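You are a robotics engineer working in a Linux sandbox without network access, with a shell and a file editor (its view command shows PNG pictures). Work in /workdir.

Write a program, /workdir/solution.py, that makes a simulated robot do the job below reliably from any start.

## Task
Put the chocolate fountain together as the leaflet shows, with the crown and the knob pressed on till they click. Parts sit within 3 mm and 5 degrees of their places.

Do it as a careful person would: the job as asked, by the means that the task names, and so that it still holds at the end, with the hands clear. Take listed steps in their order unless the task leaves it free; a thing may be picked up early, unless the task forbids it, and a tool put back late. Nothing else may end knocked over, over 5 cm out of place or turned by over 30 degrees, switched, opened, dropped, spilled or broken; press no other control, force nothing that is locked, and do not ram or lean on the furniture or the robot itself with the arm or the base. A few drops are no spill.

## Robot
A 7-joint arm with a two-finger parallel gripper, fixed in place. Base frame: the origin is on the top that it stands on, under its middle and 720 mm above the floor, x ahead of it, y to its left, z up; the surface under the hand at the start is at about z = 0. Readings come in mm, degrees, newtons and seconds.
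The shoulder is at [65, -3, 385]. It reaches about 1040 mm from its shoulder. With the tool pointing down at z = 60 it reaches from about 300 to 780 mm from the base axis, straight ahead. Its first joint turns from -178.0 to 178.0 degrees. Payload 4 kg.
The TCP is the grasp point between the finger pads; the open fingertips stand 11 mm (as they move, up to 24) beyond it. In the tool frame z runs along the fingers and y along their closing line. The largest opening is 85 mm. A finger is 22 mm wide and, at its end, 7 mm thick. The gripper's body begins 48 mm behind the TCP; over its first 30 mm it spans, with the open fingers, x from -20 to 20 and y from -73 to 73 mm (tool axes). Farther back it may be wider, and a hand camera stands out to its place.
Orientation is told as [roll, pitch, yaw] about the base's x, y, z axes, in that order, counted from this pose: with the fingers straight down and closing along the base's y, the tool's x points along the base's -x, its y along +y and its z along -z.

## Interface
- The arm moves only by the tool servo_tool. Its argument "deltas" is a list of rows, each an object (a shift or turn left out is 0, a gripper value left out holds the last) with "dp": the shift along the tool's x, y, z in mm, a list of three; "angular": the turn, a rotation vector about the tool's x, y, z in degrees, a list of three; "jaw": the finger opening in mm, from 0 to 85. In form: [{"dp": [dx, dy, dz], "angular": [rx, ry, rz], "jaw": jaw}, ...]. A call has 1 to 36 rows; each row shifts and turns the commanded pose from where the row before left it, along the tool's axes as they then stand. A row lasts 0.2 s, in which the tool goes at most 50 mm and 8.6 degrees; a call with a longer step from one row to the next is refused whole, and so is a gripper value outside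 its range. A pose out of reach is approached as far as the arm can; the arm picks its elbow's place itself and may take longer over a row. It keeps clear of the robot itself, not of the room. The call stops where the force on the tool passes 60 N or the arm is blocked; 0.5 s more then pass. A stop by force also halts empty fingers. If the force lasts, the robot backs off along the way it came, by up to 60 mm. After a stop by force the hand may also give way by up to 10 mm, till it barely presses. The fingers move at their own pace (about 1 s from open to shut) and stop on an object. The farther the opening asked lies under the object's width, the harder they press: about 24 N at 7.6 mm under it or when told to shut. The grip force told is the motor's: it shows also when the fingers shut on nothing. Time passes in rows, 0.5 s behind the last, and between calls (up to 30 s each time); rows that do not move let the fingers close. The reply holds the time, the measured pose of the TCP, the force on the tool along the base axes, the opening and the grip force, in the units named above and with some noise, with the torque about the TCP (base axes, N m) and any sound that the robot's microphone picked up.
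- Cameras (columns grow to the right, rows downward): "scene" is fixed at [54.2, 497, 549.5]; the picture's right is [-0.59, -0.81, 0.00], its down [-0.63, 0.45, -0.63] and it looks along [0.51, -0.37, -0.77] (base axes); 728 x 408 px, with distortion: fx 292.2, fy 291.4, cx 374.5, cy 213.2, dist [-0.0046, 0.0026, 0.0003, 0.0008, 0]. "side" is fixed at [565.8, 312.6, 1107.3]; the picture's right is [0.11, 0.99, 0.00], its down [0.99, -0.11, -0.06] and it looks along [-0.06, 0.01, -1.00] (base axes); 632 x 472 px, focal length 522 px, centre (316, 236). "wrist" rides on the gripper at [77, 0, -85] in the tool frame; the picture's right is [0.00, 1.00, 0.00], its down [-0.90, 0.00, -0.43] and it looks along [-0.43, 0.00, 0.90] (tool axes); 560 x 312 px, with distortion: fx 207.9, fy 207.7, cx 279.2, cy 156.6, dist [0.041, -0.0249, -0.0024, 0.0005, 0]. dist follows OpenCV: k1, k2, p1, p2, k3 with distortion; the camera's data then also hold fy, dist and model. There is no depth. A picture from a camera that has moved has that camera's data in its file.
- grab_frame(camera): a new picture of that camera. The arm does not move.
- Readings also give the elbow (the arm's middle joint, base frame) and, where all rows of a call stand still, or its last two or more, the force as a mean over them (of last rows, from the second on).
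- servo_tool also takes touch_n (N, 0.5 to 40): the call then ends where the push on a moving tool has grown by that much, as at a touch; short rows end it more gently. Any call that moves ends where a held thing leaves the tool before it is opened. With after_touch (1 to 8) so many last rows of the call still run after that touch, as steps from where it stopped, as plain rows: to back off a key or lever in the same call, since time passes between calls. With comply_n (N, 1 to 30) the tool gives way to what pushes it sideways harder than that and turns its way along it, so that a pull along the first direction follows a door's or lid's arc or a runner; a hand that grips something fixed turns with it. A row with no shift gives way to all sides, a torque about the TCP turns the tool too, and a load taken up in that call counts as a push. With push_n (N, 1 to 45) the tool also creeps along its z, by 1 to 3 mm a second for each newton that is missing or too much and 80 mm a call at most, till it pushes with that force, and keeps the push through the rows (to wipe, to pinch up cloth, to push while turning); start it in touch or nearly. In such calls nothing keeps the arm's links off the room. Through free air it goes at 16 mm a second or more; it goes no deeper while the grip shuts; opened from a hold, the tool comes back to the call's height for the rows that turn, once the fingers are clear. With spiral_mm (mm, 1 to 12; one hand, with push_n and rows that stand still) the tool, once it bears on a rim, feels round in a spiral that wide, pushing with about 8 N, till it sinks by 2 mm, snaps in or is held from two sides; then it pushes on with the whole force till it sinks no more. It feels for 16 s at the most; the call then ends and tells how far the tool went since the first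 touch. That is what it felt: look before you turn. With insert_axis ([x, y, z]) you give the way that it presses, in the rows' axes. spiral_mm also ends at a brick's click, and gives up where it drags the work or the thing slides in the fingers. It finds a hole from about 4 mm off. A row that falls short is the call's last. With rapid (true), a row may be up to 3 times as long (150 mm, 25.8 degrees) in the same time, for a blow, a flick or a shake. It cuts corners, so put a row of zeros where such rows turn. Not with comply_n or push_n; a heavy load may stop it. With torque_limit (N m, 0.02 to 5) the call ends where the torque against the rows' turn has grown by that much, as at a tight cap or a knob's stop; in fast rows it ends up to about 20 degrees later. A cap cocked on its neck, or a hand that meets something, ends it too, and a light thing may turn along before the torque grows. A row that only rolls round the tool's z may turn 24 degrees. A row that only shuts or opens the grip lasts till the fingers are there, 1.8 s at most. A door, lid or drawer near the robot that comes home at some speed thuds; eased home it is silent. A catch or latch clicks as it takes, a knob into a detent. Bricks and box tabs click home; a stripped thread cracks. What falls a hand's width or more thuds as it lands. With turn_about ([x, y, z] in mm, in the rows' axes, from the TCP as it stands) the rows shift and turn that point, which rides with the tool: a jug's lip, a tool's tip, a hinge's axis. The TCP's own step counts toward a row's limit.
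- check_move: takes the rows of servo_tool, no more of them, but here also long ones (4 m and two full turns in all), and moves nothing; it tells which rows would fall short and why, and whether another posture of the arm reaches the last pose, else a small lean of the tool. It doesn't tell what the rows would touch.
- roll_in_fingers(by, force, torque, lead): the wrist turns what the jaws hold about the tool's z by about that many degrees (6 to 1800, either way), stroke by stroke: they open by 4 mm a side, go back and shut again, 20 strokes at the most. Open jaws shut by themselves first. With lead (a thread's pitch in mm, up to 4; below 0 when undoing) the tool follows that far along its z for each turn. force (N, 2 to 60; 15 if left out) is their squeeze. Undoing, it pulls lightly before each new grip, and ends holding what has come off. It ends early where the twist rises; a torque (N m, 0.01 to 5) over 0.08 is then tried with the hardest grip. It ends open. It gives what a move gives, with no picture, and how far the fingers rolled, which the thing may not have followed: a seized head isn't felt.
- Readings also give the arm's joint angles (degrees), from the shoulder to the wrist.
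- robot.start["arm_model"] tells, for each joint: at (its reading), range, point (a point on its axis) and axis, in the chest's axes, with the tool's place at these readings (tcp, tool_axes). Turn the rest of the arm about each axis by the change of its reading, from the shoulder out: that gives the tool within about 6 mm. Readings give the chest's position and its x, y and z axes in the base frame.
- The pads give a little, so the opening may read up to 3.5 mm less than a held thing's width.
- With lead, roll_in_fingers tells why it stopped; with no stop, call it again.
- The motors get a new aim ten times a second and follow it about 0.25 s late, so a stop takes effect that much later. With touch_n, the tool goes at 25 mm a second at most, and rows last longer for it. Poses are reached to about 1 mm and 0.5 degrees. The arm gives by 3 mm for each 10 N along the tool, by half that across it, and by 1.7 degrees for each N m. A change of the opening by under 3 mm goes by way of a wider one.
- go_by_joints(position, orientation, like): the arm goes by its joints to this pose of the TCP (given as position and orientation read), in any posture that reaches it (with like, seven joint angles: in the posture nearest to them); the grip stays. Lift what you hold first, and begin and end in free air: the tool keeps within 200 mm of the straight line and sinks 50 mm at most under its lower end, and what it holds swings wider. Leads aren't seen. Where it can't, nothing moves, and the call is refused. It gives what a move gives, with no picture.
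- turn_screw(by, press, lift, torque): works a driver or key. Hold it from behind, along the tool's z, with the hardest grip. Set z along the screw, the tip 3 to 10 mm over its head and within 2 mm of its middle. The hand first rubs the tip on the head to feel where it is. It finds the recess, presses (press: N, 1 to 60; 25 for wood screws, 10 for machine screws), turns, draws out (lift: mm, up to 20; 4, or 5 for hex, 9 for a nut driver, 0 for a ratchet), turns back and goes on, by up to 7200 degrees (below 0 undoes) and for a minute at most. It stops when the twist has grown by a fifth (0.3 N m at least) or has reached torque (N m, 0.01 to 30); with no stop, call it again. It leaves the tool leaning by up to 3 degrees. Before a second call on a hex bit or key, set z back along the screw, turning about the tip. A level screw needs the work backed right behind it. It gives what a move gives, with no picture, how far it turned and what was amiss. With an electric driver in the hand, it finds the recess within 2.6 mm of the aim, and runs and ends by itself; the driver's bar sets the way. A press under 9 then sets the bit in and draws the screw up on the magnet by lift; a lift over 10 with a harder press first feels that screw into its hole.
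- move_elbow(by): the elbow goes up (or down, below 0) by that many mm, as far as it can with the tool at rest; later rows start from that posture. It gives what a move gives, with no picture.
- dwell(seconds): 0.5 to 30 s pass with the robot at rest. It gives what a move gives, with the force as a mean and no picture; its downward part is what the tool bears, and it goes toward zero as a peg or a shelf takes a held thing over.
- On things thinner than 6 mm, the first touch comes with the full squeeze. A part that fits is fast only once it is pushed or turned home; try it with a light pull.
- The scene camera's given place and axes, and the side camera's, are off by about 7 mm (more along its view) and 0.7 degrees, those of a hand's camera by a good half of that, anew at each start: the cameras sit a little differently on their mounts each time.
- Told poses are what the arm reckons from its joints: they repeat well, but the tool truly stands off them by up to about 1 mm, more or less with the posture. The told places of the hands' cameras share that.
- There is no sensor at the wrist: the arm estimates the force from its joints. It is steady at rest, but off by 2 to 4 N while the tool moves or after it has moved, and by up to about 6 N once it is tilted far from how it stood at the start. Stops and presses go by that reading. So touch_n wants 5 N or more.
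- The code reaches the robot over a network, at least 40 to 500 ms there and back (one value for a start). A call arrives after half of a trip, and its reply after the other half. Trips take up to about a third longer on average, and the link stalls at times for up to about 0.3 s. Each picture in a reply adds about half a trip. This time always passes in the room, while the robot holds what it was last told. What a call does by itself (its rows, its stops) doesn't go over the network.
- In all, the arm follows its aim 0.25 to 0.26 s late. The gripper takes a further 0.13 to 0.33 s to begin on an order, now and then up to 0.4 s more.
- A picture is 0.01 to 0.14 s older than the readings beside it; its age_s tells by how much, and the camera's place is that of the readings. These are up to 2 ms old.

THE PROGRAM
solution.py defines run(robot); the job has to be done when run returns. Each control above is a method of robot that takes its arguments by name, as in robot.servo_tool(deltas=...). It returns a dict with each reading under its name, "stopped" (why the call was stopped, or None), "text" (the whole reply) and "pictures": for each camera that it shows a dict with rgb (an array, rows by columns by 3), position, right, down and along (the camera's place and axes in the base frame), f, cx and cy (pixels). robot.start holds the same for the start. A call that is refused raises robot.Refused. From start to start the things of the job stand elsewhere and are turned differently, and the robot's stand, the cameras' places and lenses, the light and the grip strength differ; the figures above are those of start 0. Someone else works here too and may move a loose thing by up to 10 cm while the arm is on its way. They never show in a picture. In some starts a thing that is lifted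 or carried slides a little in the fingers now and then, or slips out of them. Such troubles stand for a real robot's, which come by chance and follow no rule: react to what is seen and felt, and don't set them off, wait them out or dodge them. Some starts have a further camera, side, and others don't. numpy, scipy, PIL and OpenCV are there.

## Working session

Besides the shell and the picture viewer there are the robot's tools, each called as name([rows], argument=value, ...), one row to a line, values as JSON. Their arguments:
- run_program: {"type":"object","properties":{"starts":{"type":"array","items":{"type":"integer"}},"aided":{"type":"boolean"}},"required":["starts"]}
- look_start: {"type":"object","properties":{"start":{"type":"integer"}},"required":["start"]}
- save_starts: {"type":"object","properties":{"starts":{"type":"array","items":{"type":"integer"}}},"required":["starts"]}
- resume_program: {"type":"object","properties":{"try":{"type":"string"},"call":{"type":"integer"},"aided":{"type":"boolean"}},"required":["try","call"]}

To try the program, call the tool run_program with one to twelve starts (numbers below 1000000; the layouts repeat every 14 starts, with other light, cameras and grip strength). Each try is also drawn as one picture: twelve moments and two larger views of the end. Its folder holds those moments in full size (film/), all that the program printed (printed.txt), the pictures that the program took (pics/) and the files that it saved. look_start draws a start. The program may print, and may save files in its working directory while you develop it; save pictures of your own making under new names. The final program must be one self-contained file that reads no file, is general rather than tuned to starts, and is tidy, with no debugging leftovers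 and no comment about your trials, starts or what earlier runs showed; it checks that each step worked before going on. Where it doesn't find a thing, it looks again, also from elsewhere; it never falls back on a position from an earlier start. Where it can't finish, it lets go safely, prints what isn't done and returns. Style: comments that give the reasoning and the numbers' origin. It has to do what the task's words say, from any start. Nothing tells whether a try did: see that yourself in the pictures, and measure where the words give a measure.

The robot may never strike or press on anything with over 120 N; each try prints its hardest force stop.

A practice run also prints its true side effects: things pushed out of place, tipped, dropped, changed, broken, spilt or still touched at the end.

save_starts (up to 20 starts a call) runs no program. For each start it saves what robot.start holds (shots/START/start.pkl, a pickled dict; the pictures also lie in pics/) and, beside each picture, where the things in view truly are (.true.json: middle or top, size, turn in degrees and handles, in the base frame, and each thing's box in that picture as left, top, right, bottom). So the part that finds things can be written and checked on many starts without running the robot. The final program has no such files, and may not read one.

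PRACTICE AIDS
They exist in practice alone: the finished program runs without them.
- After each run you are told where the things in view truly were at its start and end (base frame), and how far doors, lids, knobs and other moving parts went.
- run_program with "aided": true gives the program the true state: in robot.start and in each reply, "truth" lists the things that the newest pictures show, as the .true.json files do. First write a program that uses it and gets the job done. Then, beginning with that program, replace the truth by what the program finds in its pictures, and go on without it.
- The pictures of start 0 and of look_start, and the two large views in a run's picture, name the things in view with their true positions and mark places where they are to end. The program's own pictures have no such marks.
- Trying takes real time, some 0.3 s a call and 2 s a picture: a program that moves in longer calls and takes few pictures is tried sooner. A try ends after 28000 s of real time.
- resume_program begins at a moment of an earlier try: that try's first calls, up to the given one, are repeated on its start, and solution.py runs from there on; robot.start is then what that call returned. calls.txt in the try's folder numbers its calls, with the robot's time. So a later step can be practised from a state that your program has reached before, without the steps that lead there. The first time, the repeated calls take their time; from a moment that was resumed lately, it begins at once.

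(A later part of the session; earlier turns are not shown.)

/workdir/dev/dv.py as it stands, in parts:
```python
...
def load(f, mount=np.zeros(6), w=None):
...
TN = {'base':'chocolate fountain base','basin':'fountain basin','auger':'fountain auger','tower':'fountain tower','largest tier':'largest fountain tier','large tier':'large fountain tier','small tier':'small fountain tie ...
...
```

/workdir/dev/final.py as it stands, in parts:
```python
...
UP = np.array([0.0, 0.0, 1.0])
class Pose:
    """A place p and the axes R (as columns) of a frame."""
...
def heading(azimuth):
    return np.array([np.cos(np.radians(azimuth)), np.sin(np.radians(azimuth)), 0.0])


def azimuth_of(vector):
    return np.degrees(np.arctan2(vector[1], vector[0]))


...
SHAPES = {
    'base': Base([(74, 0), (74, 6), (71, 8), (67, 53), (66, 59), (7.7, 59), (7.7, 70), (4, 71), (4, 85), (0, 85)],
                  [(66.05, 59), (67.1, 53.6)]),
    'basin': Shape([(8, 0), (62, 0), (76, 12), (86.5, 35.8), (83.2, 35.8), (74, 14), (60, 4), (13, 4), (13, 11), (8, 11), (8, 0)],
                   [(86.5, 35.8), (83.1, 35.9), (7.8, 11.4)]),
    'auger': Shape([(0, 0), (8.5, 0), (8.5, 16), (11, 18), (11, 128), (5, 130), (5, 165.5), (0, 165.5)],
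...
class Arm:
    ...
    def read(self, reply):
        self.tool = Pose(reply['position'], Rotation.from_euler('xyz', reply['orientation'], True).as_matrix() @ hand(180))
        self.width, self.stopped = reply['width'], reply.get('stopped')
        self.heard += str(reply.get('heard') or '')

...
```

View /workdir/v/a.png

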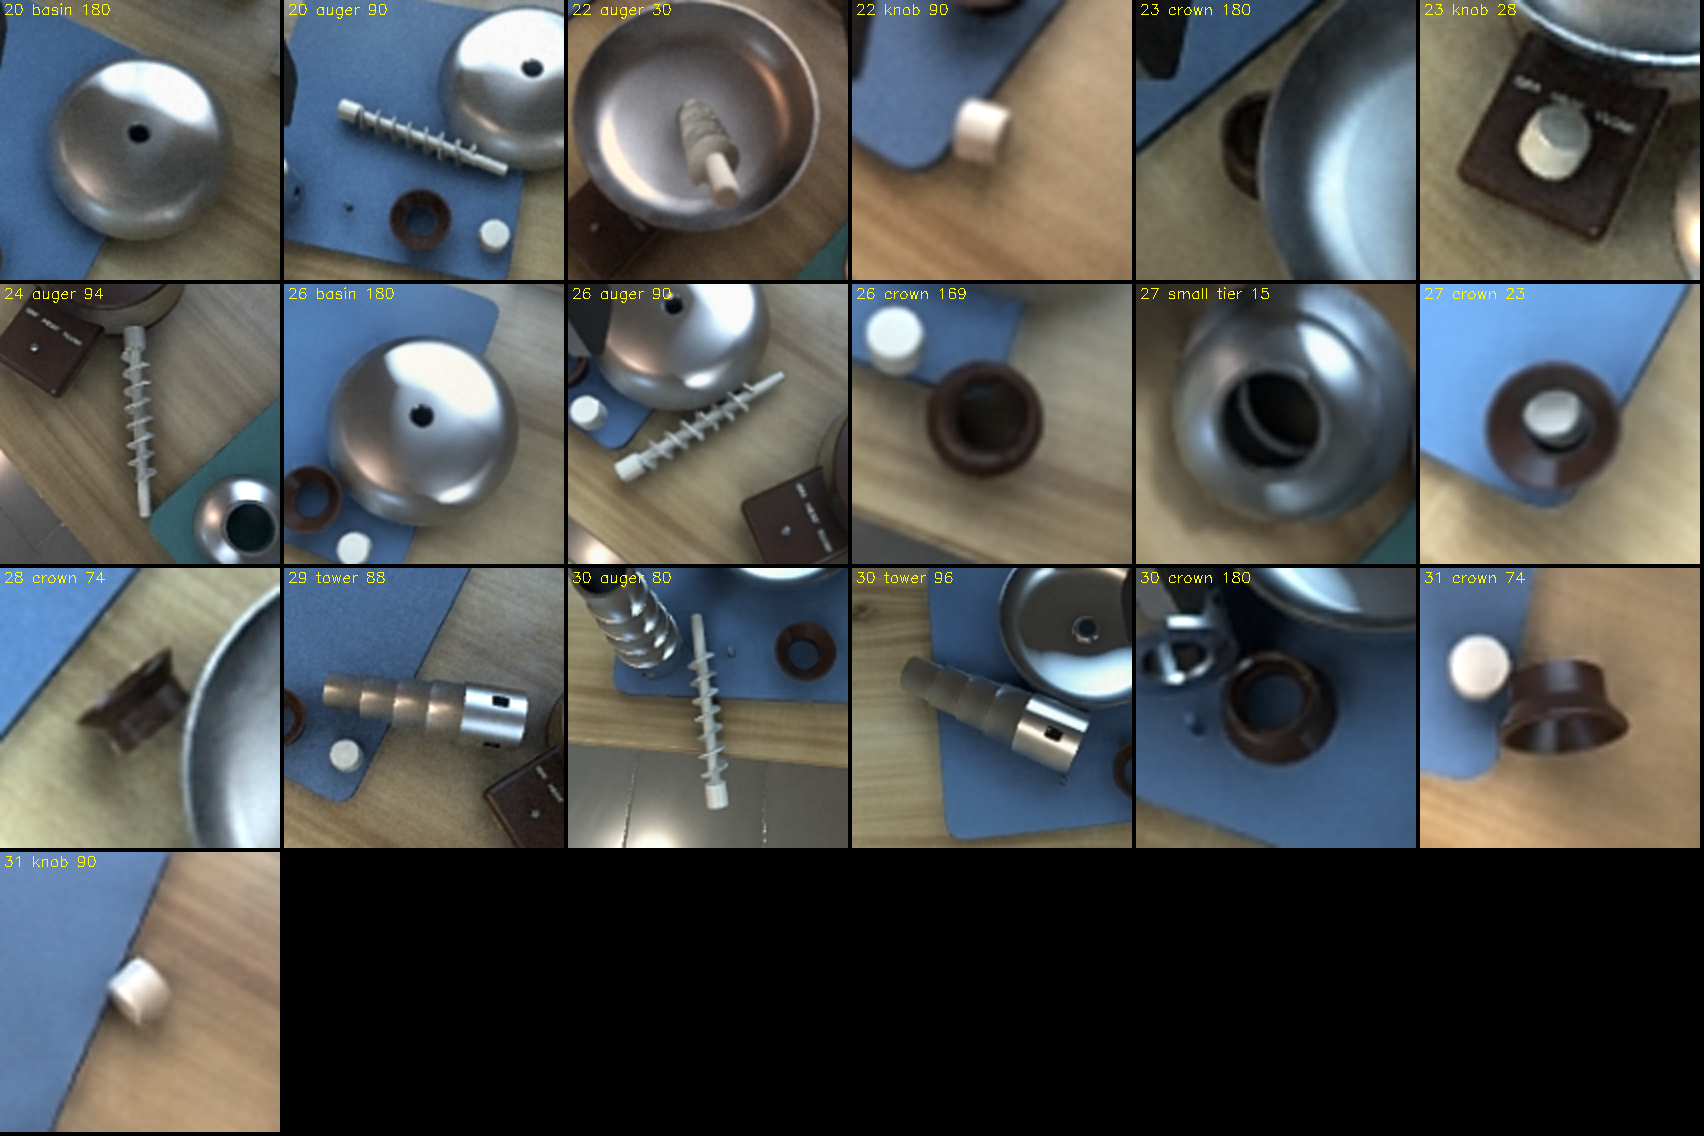

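```bash
cd /workdir; cat > dev/held.py <<'E'
exec(open('/workdir/dev/dv.py').read())
import collections
A=collections.defaultdict(list)
G={'auger':'basin','tower':'basin','knob':'base','basin':'base'}
for d in sys.argv[1:]:
    meta=pickle.load(open(d+'/meta.pkl','rb')); first={}
    for m,nx in zip(meta,meta[1:]):
        n=m['held']
        if not n: continue
        first.setdefault(n,Pose(*m['in_hand']))
        if nx['held'] or n not in nx['built']: continue   # last station only
        T={t['name']:t for t in m['truth']}; tool=Pose(*m['tool']); g=G.get(n,'tower')
        if TN[n] not in T or TN[g] not in T: continue
        th=np.array(T[TN[n]]['centre']); tg=np.array(T[TN[g]]['centre'])
        if g=='base': tg=tg-32*heading(T[TN[g]]['yaw']-90)
        h=SHAPES[n].height/2; b=np.array(nx['base'][0]); x=heading(azimuth_of(-tool.R[:,1])-90); R=np.array([x,np.cross(UP,x)])
        A[n].append(np.r_[R@((tool*Pose(*nx['in_hand']))(UP*h)-b-(th-tg)), R@((tool*first[n])(UP*h)-b-(th-tg))])
for n,v in A.items():
    v=np.array(v); print(f'{n:14}',len(v),'fit mean',v.mean(0)[:2].round(2),'sd',v.std(0)[:2].round(2),'| pick mean',v.mean(0)[2:].round(2),'sd',v.std(0)[2:].round(2))
E
python3 dev/held.py runs/011_start* runs/012_start* runs/013_start*
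```

```text
basin          20 fit mean [-0.21 -0.34] sd [1.05 0.74] | pick mean [-0.27 -0.23] sd [1.04 0.72]
auger          16 fit mean [-0.5   0.27] sd [0.88 0.72] | pick mean [-1.08  0.27] sd [1.41 0.82]
tower          16 fit mean [ 0.03 -0.12] sd [0.53 0.44] | pick mean [ 0.04 -0.08] sd [0.62 0.53]
largest tier   10 fit mean [0.07 0.03] sd [0.37 0.55] | pick mean [-0.3   0.13] sd [0.49 0.56]
large tier     10 fit mean [-0.02  0.14] sd [0.28 0.47] | pick mean [-0.5   0.06] sd [0.55 0.7 ]
small tier     10 fit mean [-0.36  0.12] sd [0.32 0.44] | pick mean [-0.35  0.05] sd [1.   0.65]
smallest tier  9 fit mean [0.09 0.43] sd [0.37 0.35] | pick mean [-0.34  0.48] sd [0.46 0.46]
crown          9 fit mean [-0.38  0.24] sd [0.51 0.55] | pick mean [-0.65  0.35] sd [0.53 0.61]
knob           9 fit mean [1.32 0.41] sd [0.86 0.69] | pick mean [-0.08  0.5 ] sd [1.05 0.69]
```

```bash
cd /workdir; cat src/p1_geom.py src/p3_vision.py src/p3z_shapes.py
```

```text
from dataclasses import dataclass

import cv2
import numpy as np
from scipy.spatial.transform import Rotation

UP = np.array([0.0, 0.0, 1.0])


class Pose:
    """A place p and the axes R (as columns) of a frame."""

    def __init__(self, p, R=np.eye(3)):
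        self.p, self.R = np.array(p, float), np.array(R, float)

    def __call__(self, points):
        return np.asarray(points, float) @ self.R.T + self.p

    def __mul__(self, other):
        return Pose(self(other.p), self.R @ other.R)

    def inverse(self):
        return Pose(-self.p @ self.R, self.R.T)

    def shifted(self, by):
        return Pose(self.p + by, self.R)

    def turned(self, by, about=None):
        """Turned by a rotation vector (degrees, outer axes) about a point, or about its own place."""
        about = self.p if about is None else about
        return Pose(about + turn(by) @ (self.p - about), turn(by) @ self.R)

    @property
    def axis(self):
        return self.R[:, 2]


def turn(vector):
    return Rotation.from_rotvec(np.array(vector, float), degrees=True).as_matrix()


def turn_between(a, b):
    """The shortest turn (rotation vector, degrees) that brings the unit vector a onto b."""
    normal = np.cross(a, b)
    return normal * angle_between(a, b) / max(np.linalg.norm(normal), 1e-9)


def angle_between(a, b):
    return np.degrees(np.arctan2(np.linalg.norm(np.cross(a, b)), a @ b))


def heading(azimuth):
    return np.array([np.cos(np.radians(azimuth)), np.sin(np.radians(azimuth)), 0.0])


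def azimuth_of(vector):
    return np.degrees(np.arctan2(vector[1], vector[0]))


def wrap(angle, period=360):
    return (angle + period / 2) % period - period / 2


def flat_distance(a, b):
    return np.linalg.norm((np.asarray(a) - b)[..., :2], axis=-1)


def fingertip(width):
    """How far the fingertips stand beyond the TCP: they swing on 57 mm links, from 11 (open) to 24."""
    return 24 - 57 + np.sqrt(57 ** 2 - (width / 2 - 6) ** 2)


def finger_blocks(width):
    """Corner points (tool frame) of convex blocks that enclose the fingers and the palm."""
    y, z = width / 2, fingertip(width)
    outlines = [(11, [(y, z), (y + 7.5, z), (y + 14, z - 38), (y, z - 38)]),
                (19.5, [(y + 1, z - 42), (y + 10, z - 37), (y + 20, z - 48), (22, -80), (6, -74)]),
                (13, [(y + 2, z - 38), (y + 14, z - 38), (y + 32, z - 48), (70, -85), (20, -85)]),
                (30, [(0, -63), (30, -63), (30, -90), (0, -90)])]
    return [np.array([(a * half, side * y, z) for y, z in outline for a in (-1, 1)])
            for half, outline in outlines for side in (-1, 1)]


def turn_from(a, b):
    """The turn (rotation vector, degrees, outer axes) that brings the axes a onto b."""
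    return Rotation.from_matrix(b @ a.T).as_rotvec(degrees=True)


class Picture:
    """One picture of the wrist camera; `mount` is that camera's error on the hand (3 shifts, 3 turns)."""

    def __init__(self, data, tool, width, mount):
        self.tool, self.width = tool, width
        u, _, vt = np.linalg.svd(np.array([data['right'], data['down'], data['along']], float).T)
        self.told = Pose(data['position'], u @ vt)
        self.focal = np.array([data['f'], data.get('fy', data['f'])])
        self.centre = np.array([data['cx'], data['cy']])
        self.dist = np.array(data.get('dist', np.zeros(5)), float)
        rgb = cv2.GaussianBlur(data['rgb'].astype(np.float32), (0, 0), 0.6)
        self.rgb = rgb / np.median(rgb)  # so that bright and dim rooms look alike
        # Each pixel's edge, as a vector at twice the edge's angle (so that its sign doesn't count).
        gx, gy = (cv2.Sobel(self.rgb, -1, *order) / 8 for order in ((1, 0), (0, 1)))
        power = np.sum(gx * gx + gy * gy, 2) + (0.05 * (self.rgb.mean(2) + 0.3)) ** 2
        self.grain = np.dstack([np.sum(gx * gx - gy * gy, 2), np.sum(2 * gx * gy, 2)]) / power[..., None]
        self.grain = cv2.GaussianBlur(self.grain, (0, 0), 0.7)
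        self.set_mount(mount)

    def set_mount(self, mount):
        self.camera = self.told * Pose(mount[:3], turn(mount[3:]))
        self.free = np.zeros(self.rgb.shape[:2], np.uint8)
        self.free[4:-4, 4:-4] = 1
        for block in finger_blocks(self.width):
            hull = cv2.convexHull(self.project(self.tool(block), distort=False).astype(np.int32))
            cv2.fillConvexPoly(self.free, hull, 0)
        self.free = cv2.erode(self.free, np.ones((4, 4), np.uint8))

    def project(self, points, camera=None, distort=True):
        q = (camera or self.camera).inverse()(points)
        xy = q[..., :2] / np.maximum(q[..., 2:], 1.0)
        if distort:
            k1, k2, p1, p2, k3 = self.dist
            x, y = xy[..., 0], xy[..., 1]
            r2 = np.minimum(x * x + y * y, 2.6)  # the lens model holds only out to the picture's corners
            gain = 1 + r2 * (k1 + r2 * (k2 + r2 * k3))
            near = r2 < 2.6
            xy = np.stack([x * gain + near * (2 * p1 * x * y + p2 * (r2 + 2 * x * x)),
                           y * gain + near * (2 * p2 * x * y + p1 * (r2 + 2 * y * y))], -1)
        return np.clip(xy * self.focal + self.centre, -3000, 3000)

    def sample(self, layer, uv, mode=cv2.INTER_LINEAR):
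        uv = np.asarray(uv, np.float32)
        rows = uv.reshape(len(uv), -1, 2)
        return cv2.remap(layer, rows, None, mode).reshape(uv.shape[:-1] + layer.shape[2:])

    def shows(self, uv):
        return self.sample(self.free, uv, cv2.INTER_NEAREST) > 0


class Shape:
    """A part that is round about its z axis, with the origin in the middle of its underside.

    section: (radius, height) corners of its cut, which hides what lies behind it.
    rings: (radius, height) of the circles that show as edges.
    sides: pairs of such corners; the cone between them shows as a silhouette.
    """

    def __init__(self, section, rings, sides=()):
        self.section = np.array(section, float)
        self.section[:, 1] += 1e-3 * np.arange(len(section))  # so that no face is exactly flat
        self.rings, self.sides = rings, sides
        self.radius, self.height = np.max(section, axis=0)

    def hides(self, points, eye):
        """Which points (own frame) lie behind the part: each ray to the eye is cut with each cone."""
        ray = eye - points
        ray /= np.linalg.norm(ray, axis=1, keepdims=True)
        (r0, z0), (r1, z1) = self.section[:-1].T, self.section[1:].T
        slope = (r1 - r0) / (z1 - z0)
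        at, grow = r0 + slope * (points[:, 2:] - z0), slope * ray[:, 2:]
        a = np.sum(ray[:, :2] ** 2, 1)[:, None] - grow ** 2
        b = np.sum(ray[:, :2] * points[:, :2], 1)[:, None] - at * grow
        c = np.sum(points[:, :2] ** 2, 1)[:, None] - at ** 2
        hidden = np.zeros(len(points), bool)
        with np.errstate(all='ignore'):
            for sign in (-1, 1):
                t = (-b + sign * np.sqrt(b * b - a * c)) / a
                along = (points[:, 2:] + t * ray[:, 2:] - z0) / (z1 - z0)
                hidden |= np.any((t > 1.5) & (along >= 0) & (along <= 1), axis=1)
        return hidden

    def edges(self, eye):
        """Points on the edges as seen from the eye (own frame), their directions, and which edge each is on."""
        spacing = np.linalg.norm(eye - UP * self.height / 2) / 70  # about 3 pixels
        points, tangents = [], []
        for r, z in self.rings:
            a = np.linspace(0, 2 * np.pi, int(np.clip(2 * np.pi * r / spacing, 16, 90)), endpoint=False)
            points.append(np.c_[r * np.cos(a), r * np.sin(a), z + 0 * a])
            tangents.append(np.c_[-np.sin(a), np.cos(a), 0 * a])
        for (r0, z0), (r1, z1) in self.sides:
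            # The rays graze the cone where its radius, continued to the eye's height, is the eye's foot.
            graze = (r0 + (r1 - r0) * (eye[2] - z0) / (z1 - z0)) / max(np.hypot(eye[0], eye[1]), 1e-6)
            line = np.zeros((0, 6))
            for sign in (-1, 1) if abs(graze) < 0.95 else ():
                out = heading(azimuth_of(eye) + sign * np.degrees(np.arccos(graze)))
                a, b = r0 * out + z0 * UP, r1 * out + z1 * UP
                seen = np.linalg.norm(np.cross(b - a, eye - a)) / np.linalg.norm(eye - a)
                s = np.linspace(0, 1, int(seen / spacing) + 3)[1:-1, None]
                line = np.r_[line, np.c_[a + s * (b - a), 0 * s + (b - a) / np.linalg.norm(b - a)]]
            points.append(line[:, :3])
            tangents.append(line[:, 3:])
        label = np.repeat(np.arange(len(points)), [len(p) for p in points])
        return np.concatenate(points), np.concatenate(tangents), label


class Base(Shape):
    """The motor housing, and the console that stands out from it along its x: a box with rounded edges."""

    FRONT, SIDE, TOP, ROUND = 137.3, 35.5, 29.7, 8.0

    def edges(self, eye):
        points, tangents, label = super().edges(eye)
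        x, y = self.FRONT - self.ROUND, self.SIDE - self.ROUND
        for z, up in ((self.TOP - self.ROUND, UP), (self.ROUND, -UP)):
            for a, b, out in (((78, y, z), (x, y, z), heading(90)), ((78, -y, z), (x, -y, z), heading(-90)),
                              ((x, -y, z), (x, y, z), heading(0))):
                a, b = np.array(a), np.array(b)
                normal = np.cross(b - a, eye - a)
                normal *= np.sign(normal @ out) / np.linalg.norm(normal)
                if normal @ up > 0:  # the rays graze this edge's rounding
                    s = np.linspace(0.05, 0.95, 20)[:, None]
                    points = np.r_[points, a + s * (b - a) + self.ROUND * normal]
                    tangents = np.r_[tangents, 0 * s + (b - a) / np.linalg.norm(b - a)]
                    label = np.r_[label, np.full(len(s), -1)]
        return points, tangents, label


class Trace:
    """A part's visible edge points in one picture, and the picture's edges along the normal of each."""

    STEP = 0.5  # pixels

    def __init__(self, shape, pose, picture, reach, others=()):
        self.picture = picture
        points, tangents, label = shape.edges(pose.inverse()(picture.camera.p))
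        uv = picture.project(pose(points))
        along = picture.project(pose(points + 0.1 * tangents)) - uv
        seen = ~shape.hides(points, pose.inverse()(picture.camera.p))
        whole = max(seen.sum(), 1)
        seen &= picture.shows(uv)
        for body, at in others:
            seen &= ~body.hides(at.inverse()(pose(points)), at.inverse()(picture.camera.p))
        self.share = seen.sum() / whole
        along = along[seen] / np.maximum(np.linalg.norm(along[seen], axis=1, keepdims=True), 1e-9)
        self.points, self.label, self.uv = points[seen], label[seen], uv[seen]
        self.normal = along[:, ::-1] * [1, -1]
        self.offsets = np.arange(-np.ceil(reach) - 2, np.ceil(reach) + 2.1, self.STEP)
        self.strength = np.zeros((len(self.uv), len(self.offsets)))
        if len(self.uv):
            grid = (self.uv[:, None, None] + self.offsets[:, None, None] * self.normal[:, None, None]
                    + np.array([-1.5, 0, 1.5])[:, None] * along[:, None, None])
            tone = picture.sample(picture.rgb, grid, cv2.INTER_CUBIC)
            across = np.linalg.norm(np.gradient(tone.mean(2), self.STEP, axis=1), axis=2)
            lengthwise = np.linalg.norm(tone[:, :, 2] - tone[:, :, 0], axis=2) / 3
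            self.strength = across * picture.shows(grid[:, :, 1])
            grain = 0.035 * (tone.mean((2, 3)) + 0.3)
            # An edge counts as far as it stands out from the grain and runs the right way.
            self.merit = self.strength ** 2 / (self.strength ** 2 + (3 * lengthwise) ** 2 + grain ** 2)
            self.peak = np.zeros_like(self.strength, bool)
            s = self.strength
            self.peak[:, 1:-1] = (s[:, 1:-1] > s[:, :-2]) & (s[:, 1:-1] >= s[:, 2:]) & (s[:, :-2] * s[:, 2:] > 0)
        else:
            self.merit, self.peak = self.strength, self.strength > 0

    def shift(self, pose, camera=None):
        """How far (pixels) each point lies along its normal when the part has this pose."""
        return np.sum((self.picture.project(pose(self.points), camera) - self.uv) * self.normal, 1)

    def match(self, shift, spread):
        """For each point the best edge near its shifted place: the edge's offset and its merit."""
        score = self.peak * self.merit * np.exp(-0.5 * ((self.offsets - shift[:, None]) / spread) ** 2)
        rows, k = np.arange(len(score)), np.clip(score.argmax(1), 1, len(self.offsets) - 2)
        a, b, c = (self.strength[rows, k + d] for d in (-1, 0, 1))
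        fine = np.clip(0.5 * (c - a) / np.maximum(2 * b - a - c, 1e-9), -0.5, 0.5)
        return self.offsets[k] + fine * self.STEP, self.merit[rows, k] * (score[rows, k] > 0.003)


def tier(rim, collar):
    bore = collar - 3.45
    return Shape([(bore, 0), (rim, 0), (rim - 1.5, 3), (0.4 * collar + 0.6 * rim, 11), (collar, 16), (collar, 25), (bore, 25), (bore, 16)],
                 [(rim, -0.3), (rim - 0.9, 3.4), (collar, 25), (bore, 25)])


SHAPES = {
    'base': Base([(74, 0), (74, 6), (71, 8), (67, 53), (66, 59), (7.7, 59), (7.7, 70), (4, 71), (4, 85), (0, 85)],
                  [(66.05, 59), (67.1, 53.6)]),
    'basin': Shape([(8, 0), (62, 0), (76, 12), (86.5, 35.8), (83.2, 35.8), (74, 14), (60, 4), (13, 4), (13, 11), (8, 11), (8, 0)],
                   [(86.5, 35.8), (83.1, 35.9), (7.8, 11.4)]),
    'auger': Shape([(0, 0), (8.5, 0), (8.5, 16), (11, 18), (11, 128), (5, 130), (5, 165.5), (0, 165.5)],
                   [(4.3, 165.6), (8.8, 0)], [((5.1, 136), (5.1, 165)), ((12, 20), (12, 126)), ((9, 0), (9, 14))]),
    'tower': Shape([(13.5, 0), (27, 0), (27, 49), (24.5, 51), (24.5, 77), (22, 79), (22, 105), (19.5, 107), (19.5, 133), (17, 135), (16.55, 164.8), (13.45, 164.8), (13.5, 0)],
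                   [(16.55, 164.8), (13.45, 164.8), (19.3, 133.5), (21.85, 105.5), (24.4, 77.5), (27.1, 48.8), (27, -0.3)],
                   [((16.9, 135), (16.9, 165)), ((19.4, 107), (19.4, 133)), ((21.9, 79), (21.9, 105)), ((24.4, 51), (24.4, 77)), ((26.9, 0), (26.9, 49))]),
    'largest tier': tier(62, 27.9), 'large tier': tier(53, 25.4), 'small tier': tier(44, 22.9), 'smallest tier': tier(35, 20.4),
    'crown': Shape([(17.5, 0), (20, 0), (20, 12), (26.8, 23.8), (24.3, 24), (15.8, 13), (13.5, 13), (13.5, 8), (17.5, 8), (17.5, 0)],
                   [(26.8, 23.7), (24.25, 24.1), (15.8, 13.1), (13.45, 13), (20.25, 0)], [((20.1, 0), (20.1, 12))]),
    'knob': Shape([(0, 0), (13, 0), (13, 12), (11.8, 18.4), (0, 18.4)], [(11.8, 18.4), (12.9, 0)], [((13.1, 0), (13.1, 12))]),
}
BOARD = 8.0
```

```bash
cd /workdir; cat src/p4_fit.py src/p5_arm.py; ls src dev; cat dev/build.sh
```

```text
def freedom(shift, tilt=(0, 0, 0), axes=np.eye(3)):
    """The ways a pose may be off, as rows of shift (mm) and turn (degrees), each one standard deviation."""
    rows = np.diag([*shift, *tilt]).astype(float) @ np.kron(np.eye(2), axes.T)
    return rows[np.any(rows != 0, axis=1)]


class Fit:
    """The pose near a guess at which a shape's edges lie on the edges of the pictures.

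    quality is the share of the visible outline that lies on an edge, count the number of its points.
    """

    def __init__(self, shape, guess, pictures, ways, others=(), pivot=None):
        pivot = guess.p if pivot is None else pivot

        def place(q):
            return guess.turned(q @ ways[:, 3:], pivot).shifted(q @ ways[:, :3])

        def trace(q, reach):
            traces = [Trace(shape, place(q), picture, reach, others) for picture in pictures]
            traces = [t for t in traces if len(t.uv) >= 5]
            return traces, [np.stack([t.shift(place(q + d)) for d in np.eye(len(q)) * 0.02], 1) / 0.02 for t in traces]

        q = np.zeros(len(ways))
        self.pose, self.quality, self.count, self.traces = guess, 0.0, 0, []
        traces, slopes = trace(q, 0)
        if not traces:
            return
        # Reflections make false edges, so the pose is first sought among random tries, in narrowing rounds.
        spread = max(np.percentile(np.linalg.norm(s, axis=1), 80) for s in slopes)
        tries = np.random.default_rng(0).normal(size=(min(60 * 3 ** (len(q) - 1), 2000), len(q)))
        tries[0], scale = 0, 1.0
        while scale * spread > 0.6:
            traces, slopes = trace(q, min(2.5 * scale * spread + 1, 30))
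            score = -1.0 * np.sum((q + scale * tries) ** 2, 1)
            for t, slope in zip(traces, slopes):
                width = max(0.2 * scale * spread, 0.7)
                blur = np.exp(-0.5 * ((t.offsets - t.offsets[:, None]) / width) ** 2)
                merit = np.max((t.merit * t.peak)[:, :, None] * blur, axis=1)
                k = np.rint((scale * tries @ slope.T - t.offsets[0]) / t.STEP).astype(int)
                score += merit[np.arange(len(merit)), np.clip(k, 0, len(t.offsets) - 1)].sum(1)
            q, scale = q + scale * tries[score.argmax()], scale * 0.45
        # Then by least squares on the nearest edges, with less and less weight for those that stay off.
        for tolerance in (1.2, 0.8, 0.6, 0.5):
            traces, slopes = trace(q, 2)
            normal, pull = np.eye(len(q)), -q
            for t, slope in zip(traces, slopes):
                offset, merit = t.match(np.zeros(len(slope)), 1.5 * tolerance)
                weight = merit / (1 + (offset / tolerance) ** 2) ** 2 / EDGE_NOISE ** 2
                normal, pull = normal + slope.T * weight @ slope, pull + slope.T @ (weight * offset)
            q = q + np.linalg.solve(normal, pull)
        self.pose = place(q)
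        self.traces, _ = trace(q, 2)
        if self.traces:
            offset, merit = np.concatenate([t.match(np.zeros(len(t.uv)), 0.8) for t in self.traces], 1)
            self.quality, self.count = np.mean(merit * np.exp(-0.5 * (offset / 0.7) ** 2)), len(merit)


EDGE_NOISE = 0.8  # pixels; more than a single edge scatters, because neighbouring points err alike


def scan(shape, rest, pictures, low, high, slack=0):
    """Likely poses, best first, of a shape that lies like `rest` anywhere in the rectangle from low to high.

    Every 2 mm the outline is laid over each picture's edges. It is worked out afresh only for each 40 mm tile.
    """
    tiles = np.ceil((np.array(high) - low) / 40).astype(int)
    within = np.stack(np.meshgrid(*[np.arange(-19, 20, 2)] * 2, indexing='ij'), -1)
    total, weight = np.zeros(tiles * 20), np.zeros(tiles * 20)
    for picture in pictures:
        score, share = np.zeros(total.shape, np.float32), np.zeros(total.shape, np.float32)
        for i, j in np.ndindex(*tiles):
            pose = Pose([low[0] + 40 * i + 20, low[1] + 40 * j + 20, rest.p[2]], rest.R)
            middle = pose(UP * shape.height / 2)
            if np.linalg.norm(middle - picture.camera.p) > 520 or angle_between(middle - picture.camera.p, picture.camera.axis) > 55:
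                continue
            eye = pose.inverse()(picture.camera.p)
            points, tangents, label = shape.edges(eye)
            keep = np.flatnonzero((label >= 0) & ~shape.hides(points, eye))
            keep = keep[::len(keep) // 70 + 1]
            points = pose(points[keep])
            uv = picture.project(points)
            du, dv = (picture.project(points + 0.1 * tangents[keep] @ pose.R.T) - uv).T
            wanted = np.c_[dv * dv - du * du, -2 * du * dv] / np.maximum(du * du + dv * dv, 1e-12)[:, None]
            slope = np.stack([picture.project(points + d) - picture.project(points - d) for d in np.eye(3)[:2]]) / 2
            uv = uv + np.tensordot(within, slope, 1)
            seen = picture.shows(uv)
            tile = np.s_[20 * i:20 * i + 20, 20 * j:20 * j + 20]
            score[tile] = np.mean(np.sum(picture.sample(picture.grain, uv) * wanted, -1) * seen, -1)
            share[tile] = seen.mean(-1)
        total += cv2.dilate(score, np.ones((slack + 1, slack + 1), np.uint8))
        weight += share
    score = cv2.GaussianBlur(total / (weight + 0.4), (0, 0), 0.3 * slack + 0.3)
    peaks = np.argwhere((score == cv2.dilate(score, np.ones((9, 9), np.uint8))) & (score > 0.05))
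    peaks = peaks[np.argsort(-score[tuple(peaks.T)])]
    return [(score[i, j], Pose([low[0] + 2 * i + 1, low[1] + 2 * j + 1, rest.p[2]], rest.R)) for i, j in peaks]


def calibrate(sightings, mount):
    """The camera's error on the hand, such that each part stands at one place in all pictures of it.

    sightings: for each part its shape, its pose and the pictures that show it there.
    """
    traces = []
    for k, (shape, pose, pictures) in enumerate(sightings):
        for picture in pictures:
            fit = Fit(shape, pose, [picture], freedom((4, 4, 3)))
            if fit.quality > 0.42 and fit.traces[0].share > 0.6:
                traces.append((k, fit.traces[0]))
    poses = [pose for _, pose, _ in sightings]
    matches = [t.match(np.zeros(len(t.uv)), 0.8) for _, t in traces]
    size = 6 + 2 * len(poses)
    prior = np.r_[1 / np.array([4, 4, 5, 0.4, 0.4, 0.4]) ** 2, np.full(size - 6, 1e-3)]  # as the task states it
    for tolerance in (8, 4, 2, 1, 0.7, 0.7):
        normal, pull = np.diag(prior), -prior * np.r_[mount, np.zeros(size - 6)]
        for (k, t), (offset, merit) in zip(traces, matches):
            camera = t.picture.told * Pose(mount[:3], turn(mount[3:]))
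            shift = t.shift(poses[k], camera)
            slope = np.zeros((len(shift), size))
            for i, d in enumerate(np.eye(6) * 0.01):
                slope[:, i] = (t.shift(poses[k], camera * Pose(d[:3], turn(d[3:]))) - shift) / 0.01
            for i, d in enumerate(np.eye(3)[:2] * 0.01):
                slope[:, 6 + 2 * k + i] = (t.shift(poses[k].shifted(d), camera) - shift) / 0.01
            weight = merit / (1 + ((offset - shift) / tolerance) ** 2) ** 2 / EDGE_NOISE ** 2
            normal, pull = normal + slope.T * weight @ slope, pull + slope.T @ (weight * (offset - shift))
        step = np.linalg.solve(normal, pull)
        mount = mount + step[:6]
        poses = [pose.shifted([*d, 0]) for pose, d in zip(poses, step[6:].reshape(-1, 2))]
    return mount, poses, np.sqrt(np.diag(np.linalg.inv(normal))[:6])


def brightness(shape, pose, picture):
    """How much whiter a part is than what lies round it: the ratio in their darkest colour."""
    eye = pose.inverse()(picture.camera.p)
    across = np.cross(UP, eye) / max(np.hypot(eye[0], eye[1]), 1e-6)
    middle = np.linspace(0.3, 1, 12)[:, None] * shape.height * UP
    levels = []
    for offsets in (np.array([-2, 0, 2]), np.array([-1, 1]) * (shape.radius + 6)):
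        uv = picture.project(pose(middle[:, None] + offsets[:, None] * across)).reshape(-1, 2)
        levels.append(picture.sample(picture.rgb, uv)[picture.shows(uv)].min(1))
    return np.percentile(levels[0], 25) / np.median(levels[1]) if min(map(len, levels)) > 3 else 0.0


def board_turn(pictures, near):
    """The direction of the blue board's sides (degrees, -45 to 45), from its outline seen from above."""
    grid = near + np.stack([*np.meshgrid(*[np.arange(-300, 300, 2.0)] * 2, indexing='ij'), np.zeros((300, 300))], -1)
    votes = np.zeros(grid.shape[:2])
    for picture in pictures:
        uv = picture.project(grid)
        red, green, blue = picture.sample(picture.rgb, uv).transpose(2, 0, 1)
        votes += picture.shows(uv) * np.where((blue > 1.4 * red) & (blue > 1.15 * green), 1, -1)
    mask = cv2.morphologyEx((votes > 0).astype(np.uint8), cv2.MORPH_OPEN, np.ones((5, 5), np.uint8))
    outlines, _ = cv2.findContours(mask, cv2.RETR_EXTERNAL, cv2.CHAIN_APPROX_NONE)
    if not outlines:
        return 0.0
    return wrap(-cv2.minAreaRect(max(outlines, key=cv2.contourArea))[2], 90)


class Trouble(Exception):
    """A step did not work out; the message says how."""


def hand(azimuth, lean=0):
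    """Tool axes with the camera's side toward the azimuth; a lean swings the fingers out under the camera."""
    return turn(UP * azimuth) @ turn([0, -lean, 0]) @ np.diag([1.0, -1.0, -1.0])


class Arm:
    """Moves, grip and pictures. Each move is reckoned from the measured pose, so errors don't add up."""

    def __init__(self, robot):
        self.robot, self.mount, self.heard = robot, np.zeros(6), ''
        self.read(robot.start)
        self.axes = self.tool.R  # the commanded axes, in which the rows are given

    def read(self, reply):
        self.tool = Pose(reply['position'], Rotation.from_euler('xyz', reply['orientation'], True).as_matrix() @ hand(180))
        self.width, self.stopped = reply['width'], reply.get('stopped')
        self.heard += str(reply.get('heard') or '')

    def rows(self, shift, spin, pace):
        """Rows for a straight move, eased in and out, and the commanded axes after them."""
        full = max(np.linalg.norm(shift) / pace, np.linalg.norm(spin) / 8.0, 0.01)  # a row turns 8.6 degrees at most
        shares = np.r_[0.4, np.ones(int(np.ceil(full - 0.8))), 0.4] if full > 1 else np.ones(1)
        rows, axes = [], self.axes
        for share in shares / shares.sum():
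            rows.append({'dp': (share * shift @ axes).tolist(), 'angular': (share * spin @ axes).tolist()})
            axes = turn(share * spin) @ axes
        return rows, axes

    def step(self, shift, spin=np.zeros(3), pace=40, jaw=None, touch=None):
        """Move by a shift and a turn (base axes), at `pace` mm a row. Tells whether it got to the end."""
        rows, axes = self.rows(np.array(shift, float), spin, pace)
        if jaw is not None:
            rows[0]['jaw'] = jaw
        for first in range(0, len(rows), 36):
            self.read(self.robot.servo_tool(deltas=rows[first:first + 36], **({'touch_n': touch} if touch else {})))
            if self.stopped:
                break
        self.axes = axes
        if np.linalg.norm(turn_from(axes, self.tool.R)) > 2.5:
            self.axes = self.tool.R
        return not self.stopped

    def go(self, goal, **options):
        return self.step(goal.p - self.tool.p, turn_from(self.tool.R, goal.R), **options)

    def reaches(self, poses):
        """Whether the arm can go through these poses in straight lines."""
        rows, last = [], self.tool
        for pose in poses:
            rows.append({'dp': last.inverse()(pose.p).tolist(), 'angular': (turn_from(last.R, pose.R) @ last.R).tolist()})
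            last = pose
        return 'would fall short' not in self.robot.check_move(deltas=rows)

    def swing_to(self, goal):
        """Go there by the joints, into the posture with the elbow up and the wrist untwisted."""
        angles = Rotation.from_matrix(goal.R @ hand(180).T).as_euler('xyz', True)
        bearing = azimuth_of(goal.p - SHOULDER)
        like = [bearing, 25, 0, 100, 0, 45, 0]
        self.read(self.robot.go_by_joints(position=goal.p.tolist(), orientation=angles.tolist(), like=like))
        self.axes = self.tool.R if self.stopped else goal.R

    def grip(self, opening):
        self.read(self.robot.servo_tool(deltas=[{'jaw': opening}]))

    def look(self):
        return Picture(self.robot.grab_frame(camera='wrist')['pictures']['wrist'], self.tool, self.width, self.mount)


def box_points(x, y, z):
    return np.stack(np.meshgrid(*[np.linspace(a, b, int((b - a) / 14) + 2) for a, b in (x, y, z)]), -1).reshape(-1, 3)


SHOULDER = np.array([62.0, 0.0, 385.0])
WRIST = 310.0  # from the TCP back to the wrist joint
CAMERA = Pose([77, 0, -85], np.array([[0, 1, 0], [-0.903, 0, -0.43], [-0.43, 0, 0.903]]).T)
# The hand behind the fingers (tool frame): knuckles, body and wrist, camera, and the boxes on the flange.
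HAND_BODY = np.concatenate([box_points((-20, 20), (-73, 73), (-95, -35)), box_points((-45, 45), (-45, 45), (-330, -78)),
                            box_points((38, 98), (-30, 30), (-125, -84)), box_points((38, 85), (-50, 50), (-180, -125)),
                            box_points((-62, -38), (-30, 30), (-135, -85))])
dev:
E.pkl
E2.pkl
a1.py
a2.py
a3.py
build.sh
drop.py
dv.py
fake.py
final.py
geo.py
held.py
lib.py
lib2.py
mont.py
pos.pkl
slides.py
t1.py
t10.py
t2.py
t3.py
t4.py
t5.py
t6.py
t7.py
t8.py
t9.py
tail.py
yaw.py

src:
p1_geom.py
p3_vision.py
p3z_shapes.py
p4_fit.py
p5_arm.py
p6_job.py
cd /workdir; cat $(ls src/p*.py | LC_ALL=C sort) > dev/final.py; if [ "$1" = final ]; then cp dev/final.py solution.py; else cat dev/final.py dev/tail.py > solution.py; fi; python3 -m pyflakes dev/final.py 2>/dev/null; python3 -c "import ast;ast.parse(open('solution.py').read())"; wc -l dev/final.py
```

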